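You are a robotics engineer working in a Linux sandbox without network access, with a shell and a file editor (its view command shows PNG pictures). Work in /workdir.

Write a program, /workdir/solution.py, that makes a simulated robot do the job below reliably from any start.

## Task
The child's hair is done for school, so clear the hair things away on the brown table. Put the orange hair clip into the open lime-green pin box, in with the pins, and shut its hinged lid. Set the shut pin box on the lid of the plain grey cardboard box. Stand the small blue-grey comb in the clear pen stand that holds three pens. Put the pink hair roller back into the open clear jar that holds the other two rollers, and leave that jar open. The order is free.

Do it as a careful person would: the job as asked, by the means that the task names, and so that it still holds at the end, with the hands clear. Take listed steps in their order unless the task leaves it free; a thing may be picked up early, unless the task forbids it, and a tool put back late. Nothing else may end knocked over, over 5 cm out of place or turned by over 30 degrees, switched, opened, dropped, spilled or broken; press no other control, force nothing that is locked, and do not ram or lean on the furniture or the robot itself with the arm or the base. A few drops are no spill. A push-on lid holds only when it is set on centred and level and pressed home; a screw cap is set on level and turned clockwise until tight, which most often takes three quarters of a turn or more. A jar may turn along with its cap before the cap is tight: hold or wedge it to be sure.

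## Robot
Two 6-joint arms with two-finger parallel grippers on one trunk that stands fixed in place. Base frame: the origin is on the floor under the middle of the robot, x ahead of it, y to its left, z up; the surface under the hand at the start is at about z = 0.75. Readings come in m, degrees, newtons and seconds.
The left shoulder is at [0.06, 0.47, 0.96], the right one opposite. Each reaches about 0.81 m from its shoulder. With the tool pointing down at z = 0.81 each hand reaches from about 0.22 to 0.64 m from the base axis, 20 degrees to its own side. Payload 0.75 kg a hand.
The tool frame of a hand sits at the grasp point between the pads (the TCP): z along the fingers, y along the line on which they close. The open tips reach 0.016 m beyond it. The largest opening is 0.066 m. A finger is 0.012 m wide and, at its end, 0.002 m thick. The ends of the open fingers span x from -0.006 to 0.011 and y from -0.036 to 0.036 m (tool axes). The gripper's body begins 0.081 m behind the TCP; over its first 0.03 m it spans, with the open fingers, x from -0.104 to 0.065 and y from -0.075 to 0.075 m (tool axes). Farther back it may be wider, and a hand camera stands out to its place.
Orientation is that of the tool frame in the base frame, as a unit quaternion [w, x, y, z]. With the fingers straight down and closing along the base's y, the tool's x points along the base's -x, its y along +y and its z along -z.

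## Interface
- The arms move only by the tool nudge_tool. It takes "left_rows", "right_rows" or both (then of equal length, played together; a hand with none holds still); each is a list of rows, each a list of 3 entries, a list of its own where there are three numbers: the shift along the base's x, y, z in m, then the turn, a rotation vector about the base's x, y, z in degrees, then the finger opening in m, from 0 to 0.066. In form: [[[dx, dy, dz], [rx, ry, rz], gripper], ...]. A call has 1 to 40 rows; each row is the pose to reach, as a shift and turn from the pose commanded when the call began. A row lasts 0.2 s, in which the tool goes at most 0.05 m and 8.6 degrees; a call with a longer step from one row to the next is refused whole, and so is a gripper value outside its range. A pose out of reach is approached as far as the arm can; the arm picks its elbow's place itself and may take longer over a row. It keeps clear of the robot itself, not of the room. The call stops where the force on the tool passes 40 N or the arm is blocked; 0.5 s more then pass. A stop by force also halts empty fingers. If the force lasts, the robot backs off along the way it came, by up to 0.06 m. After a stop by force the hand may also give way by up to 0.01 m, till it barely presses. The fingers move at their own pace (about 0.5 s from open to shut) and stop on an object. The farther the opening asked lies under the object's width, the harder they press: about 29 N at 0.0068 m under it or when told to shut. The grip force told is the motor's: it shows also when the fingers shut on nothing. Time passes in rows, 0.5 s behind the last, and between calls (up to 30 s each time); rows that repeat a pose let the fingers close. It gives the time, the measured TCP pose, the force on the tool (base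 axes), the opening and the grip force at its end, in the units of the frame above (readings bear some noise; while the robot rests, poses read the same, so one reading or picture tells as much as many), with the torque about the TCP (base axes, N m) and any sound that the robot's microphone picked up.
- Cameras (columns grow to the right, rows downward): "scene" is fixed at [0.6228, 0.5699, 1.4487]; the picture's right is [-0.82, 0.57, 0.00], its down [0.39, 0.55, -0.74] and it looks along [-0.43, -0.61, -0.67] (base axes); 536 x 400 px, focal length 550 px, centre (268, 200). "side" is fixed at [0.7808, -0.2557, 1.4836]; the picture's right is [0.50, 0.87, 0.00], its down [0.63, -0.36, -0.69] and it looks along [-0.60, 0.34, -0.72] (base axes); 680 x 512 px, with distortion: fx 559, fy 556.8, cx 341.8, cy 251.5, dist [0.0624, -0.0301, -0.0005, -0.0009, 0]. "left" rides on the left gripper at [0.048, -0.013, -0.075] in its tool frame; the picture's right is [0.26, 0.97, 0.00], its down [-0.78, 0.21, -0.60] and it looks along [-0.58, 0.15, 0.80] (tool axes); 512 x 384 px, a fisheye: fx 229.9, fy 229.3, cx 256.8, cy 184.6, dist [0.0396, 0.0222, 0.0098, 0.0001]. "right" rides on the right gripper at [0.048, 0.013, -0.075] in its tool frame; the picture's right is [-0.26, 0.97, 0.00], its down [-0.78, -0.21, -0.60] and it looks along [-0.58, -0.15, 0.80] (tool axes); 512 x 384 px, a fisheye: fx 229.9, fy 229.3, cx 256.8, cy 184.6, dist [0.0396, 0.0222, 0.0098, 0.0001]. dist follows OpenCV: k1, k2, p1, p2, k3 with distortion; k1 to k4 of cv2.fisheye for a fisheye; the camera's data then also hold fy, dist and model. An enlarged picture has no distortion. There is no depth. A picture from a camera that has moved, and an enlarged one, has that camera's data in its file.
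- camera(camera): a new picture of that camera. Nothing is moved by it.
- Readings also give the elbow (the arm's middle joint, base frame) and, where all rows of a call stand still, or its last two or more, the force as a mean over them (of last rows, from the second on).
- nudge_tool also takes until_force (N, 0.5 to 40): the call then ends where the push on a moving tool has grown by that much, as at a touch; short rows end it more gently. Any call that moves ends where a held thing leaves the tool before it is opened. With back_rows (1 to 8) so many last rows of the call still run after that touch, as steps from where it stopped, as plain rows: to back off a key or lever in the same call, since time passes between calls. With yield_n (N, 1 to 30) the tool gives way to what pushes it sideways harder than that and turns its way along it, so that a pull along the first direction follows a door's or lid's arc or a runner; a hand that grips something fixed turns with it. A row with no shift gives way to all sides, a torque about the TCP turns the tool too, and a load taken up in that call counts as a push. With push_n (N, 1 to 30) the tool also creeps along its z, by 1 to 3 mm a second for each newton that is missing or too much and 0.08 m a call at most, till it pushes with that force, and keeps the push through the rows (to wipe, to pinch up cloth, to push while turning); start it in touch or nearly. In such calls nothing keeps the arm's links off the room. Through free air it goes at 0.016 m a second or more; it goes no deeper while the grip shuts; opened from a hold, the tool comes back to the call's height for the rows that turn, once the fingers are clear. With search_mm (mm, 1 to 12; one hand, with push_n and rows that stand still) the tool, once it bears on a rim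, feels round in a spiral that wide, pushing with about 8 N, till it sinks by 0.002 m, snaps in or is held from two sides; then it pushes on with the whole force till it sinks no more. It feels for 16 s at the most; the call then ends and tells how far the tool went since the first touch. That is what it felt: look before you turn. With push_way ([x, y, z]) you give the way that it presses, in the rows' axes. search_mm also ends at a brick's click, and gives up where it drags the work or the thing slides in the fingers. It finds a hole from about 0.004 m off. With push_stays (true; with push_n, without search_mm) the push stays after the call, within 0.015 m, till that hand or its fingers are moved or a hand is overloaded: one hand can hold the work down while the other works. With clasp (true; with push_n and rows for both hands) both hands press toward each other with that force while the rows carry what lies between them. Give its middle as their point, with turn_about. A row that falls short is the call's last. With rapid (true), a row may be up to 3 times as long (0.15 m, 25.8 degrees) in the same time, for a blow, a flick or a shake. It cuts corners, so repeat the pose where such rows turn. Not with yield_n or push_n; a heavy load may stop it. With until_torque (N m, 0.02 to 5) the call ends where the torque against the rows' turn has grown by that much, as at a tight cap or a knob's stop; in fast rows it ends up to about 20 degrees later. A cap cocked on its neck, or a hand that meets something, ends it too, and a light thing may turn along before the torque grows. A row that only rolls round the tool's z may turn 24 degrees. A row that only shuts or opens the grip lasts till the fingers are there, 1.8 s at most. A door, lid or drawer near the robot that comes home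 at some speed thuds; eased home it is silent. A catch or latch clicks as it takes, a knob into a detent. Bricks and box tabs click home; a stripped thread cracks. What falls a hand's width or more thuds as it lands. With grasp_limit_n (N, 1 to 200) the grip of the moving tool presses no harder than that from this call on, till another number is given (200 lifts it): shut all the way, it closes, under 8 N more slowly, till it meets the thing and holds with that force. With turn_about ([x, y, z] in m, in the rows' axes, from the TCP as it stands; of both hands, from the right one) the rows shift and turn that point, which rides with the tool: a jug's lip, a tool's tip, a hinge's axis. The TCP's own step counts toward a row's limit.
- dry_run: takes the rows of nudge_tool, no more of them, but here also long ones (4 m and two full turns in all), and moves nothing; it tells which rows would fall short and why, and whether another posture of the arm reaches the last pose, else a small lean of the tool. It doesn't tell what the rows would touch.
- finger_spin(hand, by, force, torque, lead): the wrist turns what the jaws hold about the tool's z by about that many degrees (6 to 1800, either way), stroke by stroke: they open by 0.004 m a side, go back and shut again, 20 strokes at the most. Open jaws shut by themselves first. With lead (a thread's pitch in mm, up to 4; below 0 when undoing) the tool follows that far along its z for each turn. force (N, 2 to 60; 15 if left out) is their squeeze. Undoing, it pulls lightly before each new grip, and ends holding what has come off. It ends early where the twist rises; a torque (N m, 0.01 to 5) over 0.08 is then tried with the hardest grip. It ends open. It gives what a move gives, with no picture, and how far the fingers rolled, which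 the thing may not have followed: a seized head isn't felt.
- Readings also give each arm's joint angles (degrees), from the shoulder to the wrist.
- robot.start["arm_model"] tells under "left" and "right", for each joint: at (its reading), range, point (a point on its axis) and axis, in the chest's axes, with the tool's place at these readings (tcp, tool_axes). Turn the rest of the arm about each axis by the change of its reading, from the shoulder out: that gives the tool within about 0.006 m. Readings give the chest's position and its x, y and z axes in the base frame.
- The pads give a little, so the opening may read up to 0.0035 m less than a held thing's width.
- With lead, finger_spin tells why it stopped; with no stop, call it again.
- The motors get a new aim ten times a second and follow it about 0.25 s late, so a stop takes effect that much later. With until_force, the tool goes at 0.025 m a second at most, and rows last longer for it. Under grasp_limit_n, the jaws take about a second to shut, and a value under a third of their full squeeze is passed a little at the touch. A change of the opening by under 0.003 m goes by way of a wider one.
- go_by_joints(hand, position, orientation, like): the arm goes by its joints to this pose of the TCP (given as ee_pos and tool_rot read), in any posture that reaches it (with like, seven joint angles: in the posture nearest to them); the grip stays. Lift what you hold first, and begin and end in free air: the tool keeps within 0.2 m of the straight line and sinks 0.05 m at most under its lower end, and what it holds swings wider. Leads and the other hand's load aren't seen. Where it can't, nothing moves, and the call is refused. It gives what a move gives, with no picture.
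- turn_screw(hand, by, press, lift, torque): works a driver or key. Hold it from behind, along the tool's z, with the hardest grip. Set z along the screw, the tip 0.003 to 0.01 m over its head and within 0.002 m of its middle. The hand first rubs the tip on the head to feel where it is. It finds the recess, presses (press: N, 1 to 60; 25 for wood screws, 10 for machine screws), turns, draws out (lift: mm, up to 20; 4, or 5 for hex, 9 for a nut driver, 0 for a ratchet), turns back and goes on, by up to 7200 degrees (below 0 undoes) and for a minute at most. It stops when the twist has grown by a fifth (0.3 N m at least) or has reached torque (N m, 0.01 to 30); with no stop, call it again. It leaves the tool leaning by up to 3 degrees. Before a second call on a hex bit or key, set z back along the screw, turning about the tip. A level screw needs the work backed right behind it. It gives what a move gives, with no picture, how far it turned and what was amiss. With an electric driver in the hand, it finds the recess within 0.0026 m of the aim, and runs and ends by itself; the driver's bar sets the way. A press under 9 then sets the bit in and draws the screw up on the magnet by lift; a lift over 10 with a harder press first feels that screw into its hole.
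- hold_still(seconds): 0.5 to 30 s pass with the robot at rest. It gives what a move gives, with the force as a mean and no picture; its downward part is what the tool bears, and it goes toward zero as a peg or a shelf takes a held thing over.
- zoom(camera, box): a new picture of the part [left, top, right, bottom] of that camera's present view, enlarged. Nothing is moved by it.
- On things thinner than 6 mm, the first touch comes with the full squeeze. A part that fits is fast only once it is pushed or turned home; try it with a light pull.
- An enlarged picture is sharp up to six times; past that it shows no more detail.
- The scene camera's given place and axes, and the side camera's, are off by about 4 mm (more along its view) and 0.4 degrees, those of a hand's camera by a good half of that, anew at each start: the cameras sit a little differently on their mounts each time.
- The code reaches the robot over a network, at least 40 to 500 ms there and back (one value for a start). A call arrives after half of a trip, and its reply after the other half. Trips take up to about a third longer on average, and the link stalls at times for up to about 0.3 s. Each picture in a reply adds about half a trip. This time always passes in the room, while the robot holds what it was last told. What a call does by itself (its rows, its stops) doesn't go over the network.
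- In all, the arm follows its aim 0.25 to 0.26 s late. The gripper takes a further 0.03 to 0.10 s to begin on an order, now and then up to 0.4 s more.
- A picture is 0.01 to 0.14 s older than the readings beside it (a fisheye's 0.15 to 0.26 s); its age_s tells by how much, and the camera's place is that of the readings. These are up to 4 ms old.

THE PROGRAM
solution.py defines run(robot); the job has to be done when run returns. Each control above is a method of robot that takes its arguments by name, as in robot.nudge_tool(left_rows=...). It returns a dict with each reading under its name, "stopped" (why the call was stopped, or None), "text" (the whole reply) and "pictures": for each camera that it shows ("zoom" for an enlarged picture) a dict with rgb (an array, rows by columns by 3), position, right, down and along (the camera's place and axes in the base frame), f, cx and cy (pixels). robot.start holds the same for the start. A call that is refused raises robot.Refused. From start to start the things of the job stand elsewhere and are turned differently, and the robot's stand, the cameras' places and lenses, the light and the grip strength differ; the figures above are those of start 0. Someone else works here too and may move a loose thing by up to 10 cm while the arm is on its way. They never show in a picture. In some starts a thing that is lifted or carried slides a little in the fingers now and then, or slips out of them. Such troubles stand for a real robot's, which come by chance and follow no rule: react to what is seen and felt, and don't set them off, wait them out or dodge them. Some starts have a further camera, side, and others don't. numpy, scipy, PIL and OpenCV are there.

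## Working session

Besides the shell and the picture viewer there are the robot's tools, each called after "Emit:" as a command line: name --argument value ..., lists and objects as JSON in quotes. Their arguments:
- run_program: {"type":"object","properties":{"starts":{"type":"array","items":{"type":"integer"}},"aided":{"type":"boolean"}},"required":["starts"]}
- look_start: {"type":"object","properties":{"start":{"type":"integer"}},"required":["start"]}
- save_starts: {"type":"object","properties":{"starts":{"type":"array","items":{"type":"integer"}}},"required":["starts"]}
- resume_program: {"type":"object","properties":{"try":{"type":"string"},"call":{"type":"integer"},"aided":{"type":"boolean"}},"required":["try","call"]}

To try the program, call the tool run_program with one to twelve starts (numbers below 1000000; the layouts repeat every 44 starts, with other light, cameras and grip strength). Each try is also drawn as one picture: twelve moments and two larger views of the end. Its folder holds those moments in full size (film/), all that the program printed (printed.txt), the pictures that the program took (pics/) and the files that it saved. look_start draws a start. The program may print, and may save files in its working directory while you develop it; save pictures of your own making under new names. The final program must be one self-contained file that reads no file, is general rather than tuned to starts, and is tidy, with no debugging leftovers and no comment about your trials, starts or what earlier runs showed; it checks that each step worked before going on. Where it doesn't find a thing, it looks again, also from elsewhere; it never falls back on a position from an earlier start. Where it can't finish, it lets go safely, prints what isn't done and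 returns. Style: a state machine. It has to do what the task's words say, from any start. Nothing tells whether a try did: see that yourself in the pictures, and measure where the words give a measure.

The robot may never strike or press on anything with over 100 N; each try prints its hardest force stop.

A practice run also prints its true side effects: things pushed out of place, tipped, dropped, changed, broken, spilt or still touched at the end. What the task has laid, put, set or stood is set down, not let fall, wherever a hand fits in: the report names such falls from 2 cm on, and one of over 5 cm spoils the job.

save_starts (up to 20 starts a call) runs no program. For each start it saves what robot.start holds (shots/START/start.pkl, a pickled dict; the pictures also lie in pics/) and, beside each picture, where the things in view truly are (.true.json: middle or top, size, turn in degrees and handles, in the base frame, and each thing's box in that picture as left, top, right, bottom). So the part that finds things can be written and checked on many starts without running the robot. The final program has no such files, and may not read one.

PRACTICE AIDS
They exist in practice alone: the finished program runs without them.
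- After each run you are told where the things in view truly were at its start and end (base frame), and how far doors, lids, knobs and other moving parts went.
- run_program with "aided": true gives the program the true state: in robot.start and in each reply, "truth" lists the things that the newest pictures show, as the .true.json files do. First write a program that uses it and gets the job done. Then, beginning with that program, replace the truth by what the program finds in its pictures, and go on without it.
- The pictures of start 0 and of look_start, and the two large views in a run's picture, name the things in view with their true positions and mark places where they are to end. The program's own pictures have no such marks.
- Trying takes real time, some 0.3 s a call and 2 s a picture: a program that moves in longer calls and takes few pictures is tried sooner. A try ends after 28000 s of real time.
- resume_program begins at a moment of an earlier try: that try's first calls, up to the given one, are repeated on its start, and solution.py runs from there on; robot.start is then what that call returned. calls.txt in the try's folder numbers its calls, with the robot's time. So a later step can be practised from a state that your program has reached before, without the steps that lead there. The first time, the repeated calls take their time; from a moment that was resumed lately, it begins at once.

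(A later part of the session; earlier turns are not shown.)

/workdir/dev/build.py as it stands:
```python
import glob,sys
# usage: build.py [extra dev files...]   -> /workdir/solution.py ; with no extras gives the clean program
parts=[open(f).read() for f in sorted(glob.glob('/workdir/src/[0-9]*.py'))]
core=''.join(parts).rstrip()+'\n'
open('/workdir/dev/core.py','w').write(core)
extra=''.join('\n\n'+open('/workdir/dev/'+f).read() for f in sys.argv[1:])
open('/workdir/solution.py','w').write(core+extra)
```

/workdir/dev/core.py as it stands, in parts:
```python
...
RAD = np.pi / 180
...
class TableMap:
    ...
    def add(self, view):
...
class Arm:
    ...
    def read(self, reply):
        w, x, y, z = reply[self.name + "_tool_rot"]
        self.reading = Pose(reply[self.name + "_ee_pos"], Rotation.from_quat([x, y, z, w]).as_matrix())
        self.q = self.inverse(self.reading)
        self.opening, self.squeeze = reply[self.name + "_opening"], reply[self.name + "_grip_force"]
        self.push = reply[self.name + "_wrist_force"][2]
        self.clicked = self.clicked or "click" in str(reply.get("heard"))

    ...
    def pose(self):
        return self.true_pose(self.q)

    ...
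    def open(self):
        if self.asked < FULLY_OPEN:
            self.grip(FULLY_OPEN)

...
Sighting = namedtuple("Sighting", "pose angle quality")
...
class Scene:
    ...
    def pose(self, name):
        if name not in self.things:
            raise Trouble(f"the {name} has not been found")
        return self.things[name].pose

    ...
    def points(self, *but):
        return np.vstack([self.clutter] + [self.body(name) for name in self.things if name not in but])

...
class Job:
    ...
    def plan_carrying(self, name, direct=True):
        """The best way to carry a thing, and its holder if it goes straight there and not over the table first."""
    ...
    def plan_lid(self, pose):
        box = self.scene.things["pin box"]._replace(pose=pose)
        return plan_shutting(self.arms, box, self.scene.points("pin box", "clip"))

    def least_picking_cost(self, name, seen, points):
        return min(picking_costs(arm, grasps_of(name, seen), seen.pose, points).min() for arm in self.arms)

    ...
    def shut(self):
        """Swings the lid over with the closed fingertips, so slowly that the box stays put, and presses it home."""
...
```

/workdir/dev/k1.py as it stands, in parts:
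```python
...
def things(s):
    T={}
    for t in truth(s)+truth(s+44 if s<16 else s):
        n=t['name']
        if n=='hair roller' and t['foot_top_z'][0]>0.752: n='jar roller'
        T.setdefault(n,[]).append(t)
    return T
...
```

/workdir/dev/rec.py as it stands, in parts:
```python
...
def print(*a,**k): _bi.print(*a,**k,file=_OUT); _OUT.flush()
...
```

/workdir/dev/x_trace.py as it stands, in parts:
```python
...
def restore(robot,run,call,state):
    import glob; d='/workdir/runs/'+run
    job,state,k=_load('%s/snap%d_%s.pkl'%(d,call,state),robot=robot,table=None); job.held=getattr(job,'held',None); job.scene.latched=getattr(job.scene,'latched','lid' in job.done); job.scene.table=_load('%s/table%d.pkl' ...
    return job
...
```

```bash
cd /workdir/runs; cat 056*/out.txt | sed 's/array//g' | grep -v '>>' | tr -s ' ' | cut -c1-170
```

```text
[ 600.7 -113.6 850.5] [ 2. 0.5 -7.1] 0.0022 [(([576., -93., 838.]), 1), (([577., -93., 833.]), 1), (([588., -84., 833.]), 1), (([ 567., -102., 832.]), 1)] None
[ 591.3 -120.7 797.4] [7.3 3.4 4.9] 0.0022 [(([ 567., -100., 784.]), 1), (([ 568., -100., 779.]), 1), (([579., -91., 779.]), 1), (([ 558., -109., 779.]), 1)] None
[ 555.9 -108.4 804.7] [24.5 15.1 -5. ] 0.0022 [(([530., -89., 792.]), 1), (([531., -89., 787.]), 1), (([541., -79., 787.]), 1), (([522., -99., 787.]), 1)] None
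[ 543.8 -104.2 806.6] [23. 16.5 -5.1] 0.0022 [(([518., -86., 794.]), 1), (([519., -86., 789.]), 1), (([528., -75., 789.]), 1), (([509., -96., 789.]), 1)] None
[ 530.5 -101.6 807.8] [20.6 15.3 -5.1] 0.0022 [(([504., -84., 795.]), 0), (([505., -84., 790.]), 0), (([514., -73., 790.]), 0), (([496., -94., 790.]), 0)] None
[517.1 -98.7 808.5] [20.4 14.8 -5.1] 0.0022 [(([490., -82., 796.]), 0), (([491., -82., 791.]), 0), (([500., -71., 791.]), 0), (([482., -92., 791.]), 0)] None
[503.3 -97.6 809.8] [18.7 14.3 -5.3] 0.0022 [(([476., -82., 797.]), 1), (([477., -82., 792.]), 1), (([486., -70., 792.]), 1), (([469., -93., 792.]), 1)] None
[489.7 -97.3 811.4] [17.6 14.1 -5.1] 0.0022 [(([463., -82., 799.]), 1), (([464., -82., 794.]), 1), (([472., -70., 794.]), 1), (([456., -93., 794.]), 1)] None
[477.1 -96. 812.5] [17.2 13.9 -6.2] 0.0031 [(([450., -81., 798.]), 4), (([451., -81., 793.]), 4), (([459., -70., 793.]), 4), (([443., -93., 793.]), 4)] None
[462.3 -95.7 814.1] [16.4 13.8 -4.8] 0.0022 [(([435., -81., 799.]), 9), (([420., -81., 802.]), 25), (([407., -82., 805.]), 28), (([397., -83., 806.]), 9)] None
[448.1 -96.7 816.7] [15. 13.1 -5. ] 0.0022 [(([420., -82., 801.]), 10), (([405., -83., 804.]), 25), (([393., -84., 807.]), 28), (([382., -86., 809.]), 10)] None
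[447.3 -97.1 816.7] [14.7 12. -4.8] 0.0022 [(([420., -83., 801.]), 10), (([405., -84., 804.]), 25), (([392., -85., 807.]), 27), (([381., -86., 808.]), 10)] None
real 11 s, cpu 0 s, calls 13
```

```bash
cd /workdir/dev; cat > need.py <<'E'
# for each layout: costs of the three pin box steps with the open box left where it is
import os; os.environ['OMP_NUM_THREADS']='1'
import sys,glob,re,time
src=open('/workdir/dev/core.py').read()+open('/workdir/dev/x_trace.py').read().split('import pickle as _p')[0].split('# development')[0]
exec(src)
JOB=[]
exec('import pickle as _p'+open('/workdir/dev/x_trace.py').read().split('import pickle as _p')[1])
class R: pass
def first_box_choice(d):
    n=None
    for l in open(d+'/out.txt'):
        if l.startswith('== choose'): n=int(l.split()[-1])
        if l.strip().startswith(('plan clip','plan lid')): return n,l.strip()
def load(d):
    n,l=first_box_choice(d)
    return restore(R(),d.split('/')[-1],n,'choose'),l
if __name__=='__main__':
  seen=set()
  for d in sorted(glob.glob('/workdir/runs/05[0234]_*')+glob.glob('/workdir/runs/04[3-6]_*'),reverse=True):
    s=int(d.split('start')[1])
    if s%44 in seen: continue
    try: job,l=load(d)
    except Exception as e: print(d,'ERR',e); continue
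    seen.add(s%44)
    if not l.startswith('plan clip pin box'): print(s,s%44,'direct'); continue
    sc=job.scene; box=sc.pose('pin box'); others=sc.points('pin box','clip','roller')
    clip,h=job.plan_carrying('clip'); shut=job.plan_lid(box); take=job.least_picking_cost('pin box',Sighting(box,0.0,1.0),others)
    sc.things.pop('clip'); sc.latched=True; sc.things['pin box']=sc.things['pin box']._replace(angle=0.0)
    p,h2=job.plan_carrying('pin box')
    print(s,s%44,'box (%.0f,%.0f) %.0f'%(*box.p[:2]*1e3,box.yaw/RAD),'clip %.1f %s'%(clip.cost,h),'shut %.1f take %.1f'%(shut.cost,take),'then %s %.1f %s'%(p.state,p.cost,h2),'| open',l.split()[7],flush=True)
E
time python3 need.py 2>&1 | sort -k2 -n | grep -v direct; 
```

```text
145 13 box (578,-23) -11 clip 4.8 pin box shut inf take 8.3 then pick 10.9 grey box | open 8.9
149 17 box (562,33) -59 clip 7.5 None shut 10.0 take 1.2 then pick 5.4 grey box | open 7.9
150 18 box (540,-47) -143 clip 21.7 None shut 0.9 take 1.0 then pick 9.4 None | open 10.4
151 19 box (645,-162) -17 clip 4.5 pin box shut inf take 1.1 then pick 9.3 None | open 7.8
152 20 box (539,-33) 120 clip inf pin box shut 0.6 take inf then drag 19.0 None | open 13.7
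156 24 box (605,-108) 168 clip 10.5 pin box shut 0.5 take 0.8 then pick 8.8 None | open 8.6
162 30 box (578,-90) 131 clip inf pin box shut 0.7 take 5.3 then pick 10.4 grey box | open 9.1
120 32 box (594,-168) -41 clip 3.8 pin box shut inf take 3.9 then pick 11.7 None | open 6.0
121 33 box (568,-93) 149 clip 15.1 None shut 0.8 take 6.0 then pick 10.1 grey box | open 9.2
122 34 box (484,-18) 152 clip 12.7 None shut 0.4 take 8.1 then pick 8.8 grey box | open 6.6
123 35 box (502,-1) -74 clip 8.6 pin box shut 9.6 take 1.1 then pick 5.0 grey box | open 6.1
126 38 box (513,-130) 110 clip 10.0 None shut 0.4 take 0.1 then pick 8.4 None | open 5.4
real	0m37.488s
user	0m36.331s
sys	0m0.654s
```

```bash
cd /workdir; ls; ls dev; ls runs | tail -20; wc -l src/*.py; cd dev && python3 build.py && cmp ../solution.py ../clean_051.py && echo same
```

```text
clean_051.py
dev
pics
runs
shots
solution.py
src
src_035
src_041
src_043
src_046pre
src_050
start0
v
__pycache__
a1.py
a2.py
a3.py
b1.py
ba.py
build.py
c1.py
calls.py
cam.py
cb.py
cc.py
cm.py
core.py
cu.py
cv.py
dims.py
dims2.py
e1.py
e2.py
e3.py
e4.py
e5.py
ed.py
ex.py
f1.py
f2.py
fin.py
fr.py
fr2.py
fr3.py
fr4.py
fs.py
fs2.py
fz.py
g1.py
g2.py
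g3.py
jr.py
k1.py
k2.py
k3.py
k4.py
k5.py
k6.py
k7.py
kin.py
lg.py
loc.py
m1.py
mc.py
mc2.py
mem.py
need.py
p1.py
p2.py
pc.py
pins.py
pins2.py
prof.py
q.py
qs.py
rec.py
rel.py
reloc.py
rep.py
replay.py
s1.py
s10.py
s11.py
s12.py
s13.py
s2.py
s3.py
s4.py
s5.py
s6.py
s7.py
s8.py
s9.py
sb.py
sl.py
t1.py
t10.py
t11.py
t12.py
t2.py
t3.py
t4.py
t5.py
t6.py
t7.py
t8.py
t9.py
tt.py
util.py
v1.py
v2.py
v3.py
vw.py
x_body.py
x_close.py
x_collect.py
x_drop.py
x_lid.py
x_one.py
x_res.py
x_servo.py
x_servo2.py
x_trace.py
052_start146
052_start147
053_start148
053_start149
053_start150
053_start151
053_start152
053_start153
053_start154
053_start155
054_start156
054_start157
054_start158
054_start159
054_start160
054_start161
054_start162
054_start163
055_start162
056_start162
   134 src/10_base.py
   271 src/20_view.py
   326 src/30_arm.py
   152 src/40_things.py
   176 src/50_sight.py
   330 src/60_plan.py
   214 src/70_scene.py
   532 src/80_job.py
  2135 total
same
```

```bash
cd /workdir; cat src/80_job.py
```

```text
# ---------------------------------------------------------------- the job

# Each step with the step that must be done before it, and its words.
STEPS = {"roller": (None, "put the roller into the jar"), "comb": (None, "stand the comb in the pen stand"),
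         "clip": (None, "put the clip into the pin box"), "lid": ("clip", "shut the pin box"),
         "pin box": ("lid", "set the pin box on the grey box")}

# Where the left hand looks over the table from, as x, y and heading, in turn for each survey; the right one mirrors it.
LOOKOUTS = ([(0.28, 0.08, -15), (0.51, 0.28, -90), (0.4, 0.24, -105)],
            [(0.4, 0.12, -45), (0.48, 0.2, -90), (0.28, 0.28, -105)])
PARKED = (0.28, 0.47, 0)
EASY, MOST_TRIES, MOST_TROUBLES = 8.0, 14, 16
# An open lid swings back by this factor, and no harm done, if a finger brushes it.
LID_GIVE = 1.08

# What is in the hand: the opening that holds it, and where in the hand its model fits the pictures.
Held = namedtuple("Held", "opening look")


def lookout(arm, x, y, heading):
    side = np.sign(arm.shoulder[1])
    return Pose([x, side * y, 1.0], turn(2, side * heading * RAD) @ DOWNWARD)


class Job:
    """The state machine: each state is a method that gives the next state."""

    def __init__(self, robot):
        self.robot, self.scene = robot, Scene()
        self.arms = [Arm(robot, name) for name in ("left", "right")]
        self.done, self.tries = set(), Counter()
        self.step = self.name = self.holder = self.plan = self.held = None
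        self.eye, self.calibrated = View(robot.start["pictures"]["scene"]).pose, False
        self.scene.table.add(self.fixed_view(robot.start["pictures"]["scene"]))

    # Looking.

    def picture(self, camera):
        return self.robot.camera(camera=camera)["pictures"][camera]

    def fixed_view(self, picture):
        view = View(picture).at(self.eye)
        for arm in self.arms:
            arm.hide_in(view)
        self.hide_load(view)
        return view

    def hide_load(self, view):
        if self.held:
            view.hide(self.arm.pose.apply((self.load()[:, None] + grid(*[[-0.002, 0.002]] * 3)).reshape(-1, 3)))

    def look(self):
        view = View(self.picture(self.arm.name))
        view.located = self.arm.locate(view, self.scene.table)
        return view

    def tour(self, spots):
        """Looks down on the table from these spots and adds the pictures that match to its map; gives those."""
        self.arm.open()
        views = []
        for spot in spots:
            self.travel(lookout(self.arm, *spot))
            view = self.look()
            if view.located:
                self.scene.table.add(view)
                views.append(view)
        if not views:
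            raise Trouble(f"the {self.arm.name} hand's pictures don't match the table")
        return views

    def calibrate(self, overview, tours):
        """Fits all pictures at once to each other and to their cameras' readings, which makes the map true to scale."""
        views, along = [overview, *itertools.chain(*tours.values())], np.r_[overview.pose.R[:, 2], 0, 0, 0]
        expected, spreads = [overview.pose], [pose_spread(0.004, 0.4) + 0.005 ** 2 * np.outer(along, along)]
        guesses = {arm: arm.unlearn(own) for arm, own in tours.items()}
        for arm, (poses, H, noise) in guesses.items():
            expected += poses
            spreads.append(H @ arm.error_cov @ H.T + noise)
        self.scene.table.adjust(views, expected, block_diag(*spreads))
        for arm, (poses, H, noise) in guesses.items():
            miss = np.concatenate([pose.step_to(view.pose) for pose, view in zip(poses, tours[arm])])
            arm.errors, arm.error_cov = kalman(arm.errors, arm.error_cov, H, miss, noise)
        self.eye, self.calibrated, self.scene.table = overview.pose, True, TableMap()
        for view in views:
            self.scene.table.add(view)

    def inspect(self, name):
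        """Close views of a thing from two sides."""
        target = self.scene.pose(name).p * [1, 1, 0] + self.scene.body(name)[:, 2].max() * UP
        points, headings = self.scene.points(), (-60 * RAD, 60 * RAD)
        choices = {arm: [vantage(arm, target, 0.075, heading, points) for heading in headings] for arm in self.arms}
        self.use(min(self.arms, key=lambda arm: sum(c for c, _ in choices[arm]) - 0.5 * (arm is self.arm)))
        views = []
        for cost, hand in sorted(choices[self.arm], key=lambda c: norm(self.arm.joints_for(c[1]) - self.arm.q)):
            if np.isfinite(cost):
                self.travel(hand)
                self.arm.open()
                views.append(self.look())
        if not views:
            raise Trouble(f"no hand can look at the {name}")
        return views

    def peek(self, name, view):
        """Steps aside to where the fingers and their load hide least of the thing, and looks from there."""
        arm, body = self.arm, self.scene.body(name)[None]
        shifts = grid(*[np.arange(-0.09, 0.1, 0.03)] * 2, [0.01, 0.04])
        hands = arm.pose.shifted(shifts)
        shown = np.array([view.at(hand @ arm.lens_pose()).sample(view.cue(View.shown), body).mean() for hand in hands])
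        joints = arm.joints_for(hands)
        able = (arm.slack(joints) > 0) & (clearance(hands, arm.opening, self.load(), self.obstacles()) > 0.015)
        if able.any():
            self.travel(hands[np.where(able, shown - 1.5 * norm(shifts) - 0.2 * strain(joints), -np.inf).argmax()])
        view = self.look()
        self.hide_load(view)
        return view

    def has_moved(self, name, view):
        """Finds a thing again in this view, with the scene camera's help if need be; tells whether it was moved."""
        before = self.scene.pose(name)
        if not (self.scene.follow(name, [view])
                or self.scene.follow(name, [view, self.fixed_view(self.picture("scene"))])):
            raise Trouble(f"the {name} is no longer where it was")
        step = before.step_to(self.scene.pose(name))
        return norm(step[:3]) > 0.005 or norm(step[3:]) > 6 * RAD

    def sight_load(self, view, spread):
        """Where in the hand the picture shows the load, if it may have slid by so much between the pads."""
        hand = self.arm.pose
        thing = hand @ self.held.look
        shape = shape_of(self.name, thing)
        modes = pivoting(thing, hand, [0.002, 0.0004, 0.002], [1, 4 if shape.solids else 1, 1]) * spread
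        seen = fit([view], shape, thing, modes, self.scene.things[self.name].angle)
        return seen._replace(pose=hand.inv() @ seen.pose)

    def check_hold(self, view):
        """Makes sure that the thing is still held, notes how it sits, and tells whether that is as before."""
        if abs(self.arm.opening - self.held.opening) > 0.004 or self.arm.opening < 0.001:
            raise Trouble(f"the {self.name} has slipped")
        steady, *slid = (self.sight_load(view, spread) for spread in (0.15, 1, 3))
        seen = best_of(slid)
        if seen.quality < max(1.3 * steady.quality, steady.quality + 0.08, CONVINCING[self.name]):
            return True
        self.plan = self.plan._replace(grasp=self.plan.grasp @ self.held.look @ seen.pose.inv())
        self.held = self.held._replace(look=seen.pose)
        return False

    # Moving.

    def load(self):
        """Points on what the hand carries, in its frame."""
        if not self.held:
            return np.zeros((1, 3))
        return self.plan.grasp.inv().apply(SHAPES[self.name].body(self.scene.things[self.name].angle)[::3])

    def obstacles(self):
        return self.scene.points(self.name if self.held else None)

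    def travel(self, hand):
        self.arm.follow(route(self.arm, hand, self.load(), self.obstacles(), (3.5 if self.held else 5.5) * RAD))

    def park(self):
        if norm(self.arm.pose.p - lookout(self.arm, *PARKED).p) > 0.04:
            self.travel(lookout(self.arm, *PARKED))

    def use(self, arm):
        if arm is not self.arm:
            self.park()
            self.arm = arm

    def lower(self, hand, rise, until_touch=False):
        """Comes in along the rise in ever shorter moves, and backs out if something is in the way."""
        distance = (self.arm.pose.p - hand.p) @ unit(rise)
        for left in (0.08, 0.06, 0.04, 0.024, 0.012, 0.004, 0)[:-1 if until_touch else None]:
            if left < distance - 0.007:
                goal = hand.shifted(left * unit(rise))
                self.arm.move(goal, 0.006)
                if (self.arm.pose.p - goal.p) @ unit(rise) > 0.008:
                    self.arm.move(hand.shifted(rise))
                    raise Trouble("something is in the hand's way")
        if until_touch and not self.arm.touch_down(hand.shifted(0.004 * UP), 0.022):
            raise Trouble("nothing is felt under the hand")
        if not until_touch and self.arm.pose.p[2] > hand.p[2] + 0.0025:
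            self.arm.move(hand, touching=True)

    def pass_rim(self):
        """Takes the roller past the jar's rim nearer the middle, and only then over to its spot."""
        inwards = 0.6 * (self.scene.pose("jar").p - self.plan.place.p) * [1, 1, 0]
        self.arm.move(self.above_place().shifted(inwards))
        self.arm.move(self.above_place().shifted(inwards - 0.028 * UP), 0.006)
        self.arm.move(self.above_place().shifted(-0.035 * UP), 0.004, within=0.0015)

    def let_go(self, play, rise):
        """Opens the fingers by the play and draws back along the rise."""
        self.arm.ease()
        pose = self.arm.pose @ self.plan.grasp.inv()
        if not self.holder:
            pose = standing(*pose.apply(SHAPES[self.name].solids[0]).mean(0)[:2], self.plan.place.yaw)
        self.scene.things[self.name] = self.scene.things[self.name]._replace(pose=pose)
        width, self.held = self.held.opening, None
        self.arm.release(width + 0.001 + play, unit(rise))
        self.arm.move(self.arm.pose.shifted(0.5 * rise), 0.004)
        self.arm.move(self.arm.pose.shifted(0.6 * rise))

    # Planning.

    def places(self, name):
        pose, points = self.scene.pose(HOLDERS[name]), self.scene.points(name)
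        if name == "roller":
            return places_in_jar(pose, points)
        if name == "comb":
            return places_in_stand(pose, points)
        if name == "clip":
            return places_in_box(pose, self.scene.pose(name), points)
        return places_on_grey_box(pose)

    def stopovers(self, name, arms, hands, costs):
        """Places on the table that these hand poses reach, the cheaper the easier it is to go on from there."""
        poses, own = self.scene.free_spots(name)
        own = own + 2 * norm(poses.p - self.scene.pose(name).p)
        onward, points = grasps_of(name, Sighting(standing(0, 0), 0.0, 1.0)), self.scene.points(name)
        placing = [placing_costs(arm, onward, self.places(name), points).min(1) for arm in self.arms]
        ahead = cost_by_pose(self.arms, onward.hands, onward.costs + np.array(placing), poses)
        turns = ROLLER_TURNS if name == "roller" else Pose()[None]
        reach = np.min([cost_by_pose(arms, hands, costs, poses @ either_way_up) for either_way_up in turns[:2]], 0)
        best = np.argsort(own + np.minimum(ahead, 20) + reach)[:24]
        ahead = [min((picking_costs(arm, onward, poses[i], points) + cost).min()
                     for arm, cost in zip(self.arms, placing)) for i in best]
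        if self.scene.could_spill(name):
            ahead = np.add(ahead, [self.plan_lid(poses[i]).cost + self.hindrance(poses[i]) for i in best])
        return varied(poses[best].shifted(0.0005 * UP), own[best] + np.minimum(ahead, 100), RISE, 0.009, turns)

    def plan_carrying(self, name, direct=True):
        """The best way to carry a thing, and its holder if it goes straight there and not over the table first."""
        pose, others = self.scene.pose(name), self.scene.points(name)
        grasps, around = grasps_of(name, self.scene.things[name]), np.vstack([others, self.scene.body(name, LID_GIVE)])
        terms = around, others, self.scene.could_spill(name)
        plan = best_plan(self.arms, grasps, pose, self.places(name), *terms) if direct else NO_PLAN
        if plan.cost > EASY:
            picking = [picking_costs(arm, grasps, pose, around) for arm in self.arms]
            stop = best_plan(self.arms, grasps, pose, self.stopovers(name, self.arms, grasps.hands, picking), *terms)
            if stop.cost + 3 < min(plan.cost, 100):
                return stop._replace(cost=stop.cost + 3), None
            if np.isinf(picking).all() and name != "roller" and not self.scene.could_spill(name):
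                shifts = grid(*[np.arange(-0.08, 0.081, 0.02)] * 2, [0])
                shifts = shifts[self.scene.table.covers((pose.p + shifts)[:, :2], 0.04)]
                drag = plan_dragging(self.arms, name, self.scene.things[name], shifts, others)
                return drag._replace(cost=drag.cost + 2 * EASY), None
        return plan, HOLDERS[name]

    def plan_lid(self, pose):
        box = self.scene.things["pin box"]._replace(pose=pose)
        return plan_shutting(self.arms, box, self.scene.points("pin box", "clip"))

    def least_picking_cost(self, name, seen, points):
        return min(picking_costs(arm, grasps_of(name, seen), seen.pose, points).min() for arm in self.arms)

    def hindrance(self, box):
        """How much harder the clip is to take with the open pin box at this pose."""
        if "clip" not in self.scene.things:
            return 0.0
        clip, others = self.scene.things["clip"], self.scene.points("pin box", "clip")
        crowded = np.vstack([others, box.apply(SHAPES["pin box"].body(self.scene.things["pin box"].angle))])
        free, hindered = (min(self.least_picking_cost("clip", clip, points), 100) for points in (others, crowded))
        return hindered - free

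    def plan_step(self, step):
        """Gives the thing to handle next for this step, the plan, and the holder that it goes to."""
        if step in ("roller", "comb", "pin box"):
            return step, *self.plan_carrying(step)
        box, others = self.scene.pose("pin box"), self.scene.points("pin box", "clip", "roller")
        shutting = self.plan_lid(box)
        choice = ("pin box", shutting, None) if step == "lid" else ("clip", *self.plan_carrying("clip"))
        taking = self.least_picking_cost("pin box", Sighting(box, 0.0, 1.0), others)
        hardest = max(choice[1].cost, shutting.cost, taking)
        if hardest < (np.inf if self.tries[step] else EASY) or self.tries["open box"] > 2:
            return choice
        nearer = ("pin box", *self.plan_carrying("pin box", direct=False))
        return nearer if nearer[1].cost < hardest + 2 else choice

    def plan_placing(self):
        """Chooses the place anew for the grip as it is, on the table if need be; gives the fingers' play there."""
        arm, grasp, hands = self.arm, self.plan.grasp, self.plan.grasp[None]
        grasps = Grasps(hands, np.zeros(1), None, np.array([self.held.opening + 0.001]))
        while True:
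            places = self.places(self.name) if self.holder else self.stopovers(self.name, [arm], hands, [np.zeros(1)])
            joints = arm.joints_for(places.poses @ grasp)
            swing = np.abs(joints - arm.joints_for(self.plan.place @ grasp)).max(-1)
            costs = placing_costs(arm, grasps, places, self.obstacles())[0] + np.minimum(swing, 1.5)
            if self.scene.could_spill(self.name):
                costs += sway_cost(arm, arm.q, joints, grasp)
            if np.isfinite(costs).any():
                self.plan = self.plan._replace(place=places.poses[costs.argmin()], rise=places.rises[costs.argmin()])
                return places.play
            if not self.holder:
                raise Trouble(f"there is no place to set the {self.name} down")
            self.holder = None

    def above_place(self):
        return (self.plan.place @ self.plan.grasp).shifted(self.plan.rise)

    # The states.

    def survey(self):
        """Looks over the whole table, from other places each time, and finds the things."""
        scene = self.scene
        self.tries["survey"] += 1
        for self.arm in sorted(self.arms, key=lambda arm: arm is not self.arm):
            self.park()
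        overview, tours = self.fixed_view(self.picture("scene")), {}
        scene.table.add(overview)
        for self.arm in self.arms[::-1]:
            tours[self.arm] = self.tour(LOOKOUTS[(self.tries["survey"] - 1) % len(LOOKOUTS)] + [PARKED])
        if not self.calibrated:
            self.calibrate(overview, tours)
        views = [overview, *itertools.chain(*tours.values())]
        for name in CONVINCING:
            if name not in self.done and not (name in scene.things and scene.follow(name, views)):
                scene.contents.pop(name, None)
                scene.find(name, views, may_lie=name == "roller" and (self.tries[name] > 0 or self.tries["survey"] > 2))
        if "pin box" in scene.things and scene.things["pin box"].angle > AJAR:
            self.done.discard("lid")
        scene.map_clutter(views)
        if "stand" in scene.things and "stand" not in scene.contents:
            scene.study_stand(views)
            close = self.inspect("stand")
            scene.follow("stand", views + close)
            scene.study_stand(views + close)
        if "jar" in scene.things and "roller" not in self.done and scene.study_jar(views) != 2:
            scene.study_jar(self.inspect("jar"))
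        for name, holder in HOLDERS.items():
            if self.tries[name] and name not in self.done and holder in scene.things and not scene.is_apart(name, 1.4):
                self.check_stowed(name)
        return self.choose

    def choose(self):
        """Takes the first open step that is easy, or else the least hard."""
        steps = [step for step, (before, _) in STEPS.items()
                 if step not in self.done and before in self.done | {None} and self.tries[step] < MOST_TRIES]
        choices = []
        for step in steps:
            needed = {"pin box"} if step == "lid" else {step, HOLDERS[step]}
            if needed <= set(self.scene.things):
                choices.append((step, *self.plan_step(step)))
                if choices[-1][2].cost < 2 * EASY:
                    break
        choices = [choice for choice in choices if np.isfinite(choice[2].cost)]
        if not choices:
            if steps:
                raise Trouble("no way is seen to " + " or to ".join(STEPS[step][1] for step in steps))
            return self.finish
        self.step, self.name, self.plan, self.holder = min(choices, key=lambda choice: choice[2].cost)
        self.tries[self.step] += 1
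        self.use(self.plan.arm)
        return getattr(self, self.plan.state)

    def pick(self):
        """Comes down on the thing, looking twice on the way, and takes it."""
        arm, name, scene, plan = self.arm, self.name, self.scene, self.plan

        def hand():
            return scene.pose(name) @ plan.grasp

        above = hand().shifted(RISE)
        hovers = above.shifted(np.array([-above.R[:, 2], UP, 0.5 * UP, 0 * UP]) * STAND_OFF)
        joints = arm.joints_for(hovers)
        able = ((arm.slack(joints) > 0) & (np.abs(joints - joints[-1]).max(-1) < 1)
                & (hand_gap(hovers, FULLY_OPEN, scene.points()) > 0.012))
        arm.grip(FULLY_OPEN if able.any() else plan.opening)
        self.travel(hovers[able.argmax() if able.any() else -1])
        if self.has_moved(name, self.look()):
            return self.choose
        arm.grip(plan.opening)
        arm.move(hand().shifted(RISE + 0.015 * UP))
        arm.move(hand().shifted(RISE), 0.006)
        if self.has_moved(name, self.look()):
            arm.follow(arm.raised(arm.q, 0.03))
            return self.choose
        if name == "pin box":
            arm.move(hand().shifted((TABLE + SHUT_HEIGHT + 0.004 - hand().p[2]) * UP), 0.004, within=0.0012)
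        flat = scene.body(name)[:, 2].max() < TABLE + 0.01
        self.lower(hand(), RISE, until_touch=flat)
        if arm.pose.p[2] > hand().p[2] + 0.006:
            raise Trouble(f"the fingers don't get down to the {name}")
        if flat:
            arm.ease()
        width = arm.take()
        if not max(0.6 * plan.width - 0.002, 0.0008) < width < plan.width + 0.005:
            arm.grip(plan.opening)
            raise Trouble(f"the fingers did not close on the {name}")
        view = self.look()
        seen = scene.refit(name, [view], scene.things[name], 0.6)
        if seen.quality > CONVINCING[name]:
            scene.things[name] = seen
        self.plan = self.plan._replace(grasp=scene.pose(name).inv() @ arm.pose)
        self.held = Held(width, self.plan.grasp.inv())
        self.held = self.held._replace(look=self.sight_load(view, 1).pose)
        self.tries["holding"] = 0
        self.tries["open box"] += scene.could_spill(name)
        arm.move(arm.pose.shifted(RISE), 0.006)
        return self.deliver

    def deliver(self):
        """Carries the thing above its place, looks until all is as planned, lowers it and lets go."""
        arm, scene, grasp, just_seen = self.arm, self.scene, self.plan.grasp, False
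        self.check_hold(self.look())
        if not self.tries["holding"] and norm(self.plan.grasp.p - grasp.p) > 0.012:
            return self.set_down
        play = self.plan_placing()
        for _ in range(8):
            if norm(arm.pose.step_to(self.above_place()) * [1, 1, 1, 0.1, 0.1, 0.1]) > 0.02:
                self.travel(self.above_place().shifted(0.012 * UP))
            arm.move(self.above_place(), 0.006)
            view = self.look()
            steady = self.check_hold(view)
            self.hide_load(view)
            if self.holder and not scene.confirm(self.holder, view) and not just_seen:
                view, steady = self.peek(self.holder, view), False
                just_seen = not self.has_moved(self.holder, view)
                if self.holder == "jar":
                    scene.study_jar([view])
            if self.holder or not steady:
                play = self.plan_placing()
            if steady and norm(arm.pose.step_to(self.above_place()) * [1, 1, 0.5, 0.05, 0.05, 0.05]) < 0.005:
                break
        else:
            raise Trouble(f"the {self.name} can't be lined up with its place")
        if self.holder == "jar":
            self.pass_rim()
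        self.lower(self.plan.place @ self.plan.grasp, self.plan.rise, until_touch=self.holder in (None, "grey box"))
        self.let_go(play, self.plan.rise)
        return self.verify

    def shut(self):
        """Swings the lid over with the closed fingertips, so slowly that the box stays put, and presses it home."""
        arm = self.arm
        arm.open()
        self.travel(self.plan.place.shifted(2 * RISE))
        if self.has_moved("pin box", self.look()):
            return self.choose
        box = self.scene.things["pin box"]
        sweep = Pose(box.pose.apply(lid_sweep(box.angle)), self.plan.place.R)
        arm.grip(0.002)
        self.lower(sweep[0], 2 * RISE)
        arm.clicked = False
        arm.follow(arm.joints_for(sweep[1:-4]))
        for depth in (-0.002, 0.003, 0.007, 0.012, 0.018):
            if not arm.clicked:
                arm.move(sweep[-1].shifted(-depth * UP), 0.003, touching=True)
        arm.move(sweep[-1].shifted(RISE))
        self.scene.things["pin box"] = box._replace(angle=0.0)
        return self.verify

    def drag(self):
        """Presses lightly on a thing that no grasp reaches, and slides it to where one does."""
        arm, scene, plan = self.arm, self.scene, self.plan
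        arm.grip(0.002)
        self.travel((scene.pose(self.name) @ plan.grasp).shifted(plan.rise))
        if self.has_moved(self.name, self.look()):
            return self.choose
        self.lower(scene.pose(self.name) @ plan.grasp, plan.rise, until_touch=True)
        way = np.linspace(0, plan.place.p - scene.pose(self.name).p, 25)
        arm.follow(arm.joints_for(arm.pose.shifted(way - 0.002 * UP)), touching=True)
        arm.move(arm.pose.shifted(plan.rise), 0.006)
        scene.things[self.name] = scene.things[self.name]._replace(pose=plan.place)
        return self.verify

    def check_stowed(self, name):
        views = self.inspect(HOLDERS[name])
        if name != "pin box":
            self.scene.follow(HOLDERS[name], views)
        if self.scene.is_stowed(name, views):
            self.done.add(name)
            self.scene.stow(name)
        elif name in ("roller", "comb") and not self.scene.is_apart(name):
            self.scene.things.pop(name, None)
        return name in self.done

    def verify(self):
        """Looks whether the thing just handled is as it should be."""
        if self.holder:
            if not self.check_stowed(self.name):
                raise Trouble(f"the {self.name} is not seen in its place")
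        elif not self.scene.follow(self.name, self.inspect(self.name)):
            raise Trouble(f"the {self.name} is not where it was left")
        elif self.plan.state == "shut" and self.scene.things["pin box"].angle < AJAR:
            self.scene.latched = self.plan.arm.clicked or self.tries["lid"] > 2
            if self.scene.latched:
                self.scene.things["pin box"] = self.scene.things["pin box"]._replace(angle=0.0)
                self.done.add("lid")
        return self.choose

    def recover(self):
        """With a load, tries its holder once more and then the table; with none, starts again from a fresh look."""
        self.tries["trouble"] += 1
        if self.held and self.arm.grip(0) < max(0.4 * self.held.opening, 0.001):
            self.held = None
        if not self.held:
            self.arm.follow(self.arm.raised(self.arm.q, 0.04))
            return self.survey if self.tries["trouble"] < MOST_TROUBLES else self.finish
        self.tries["holding"] += 1
        self.held = self.held._replace(opening=self.arm.opening)
        if self.tries["holding"] > 1:
            self.holder = None
        return self.deliver if self.tries["holding"] < 4 else self.set_down

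    def set_down(self):
        """Lowers a load that is badly held or has nowhere to go straight down, until it rests on something."""
        try:
            self.arm.touch_down(self.arm.pose, self.arm.pose.p[2] - TABLE + 0.01)
        finally:
            self.let_go(0.009, RISE)
        return self.survey

    def finish(self):
        self.park()


def run(robot):
    job = Job(robot)
    state = job.survey
    while state and job.tries["trouble"] < 2 * MOST_TROUBLES:
        try:
            state = state()
        except (Trouble, robot.Refused, ValueError, cv2.error) as trouble:
            print(f"Trouble: {trouble}")
            state = job.recover
    for step, (_, words) in STEPS.items():
        if step not in job.done:
            print(f"Not done: {words}")
```

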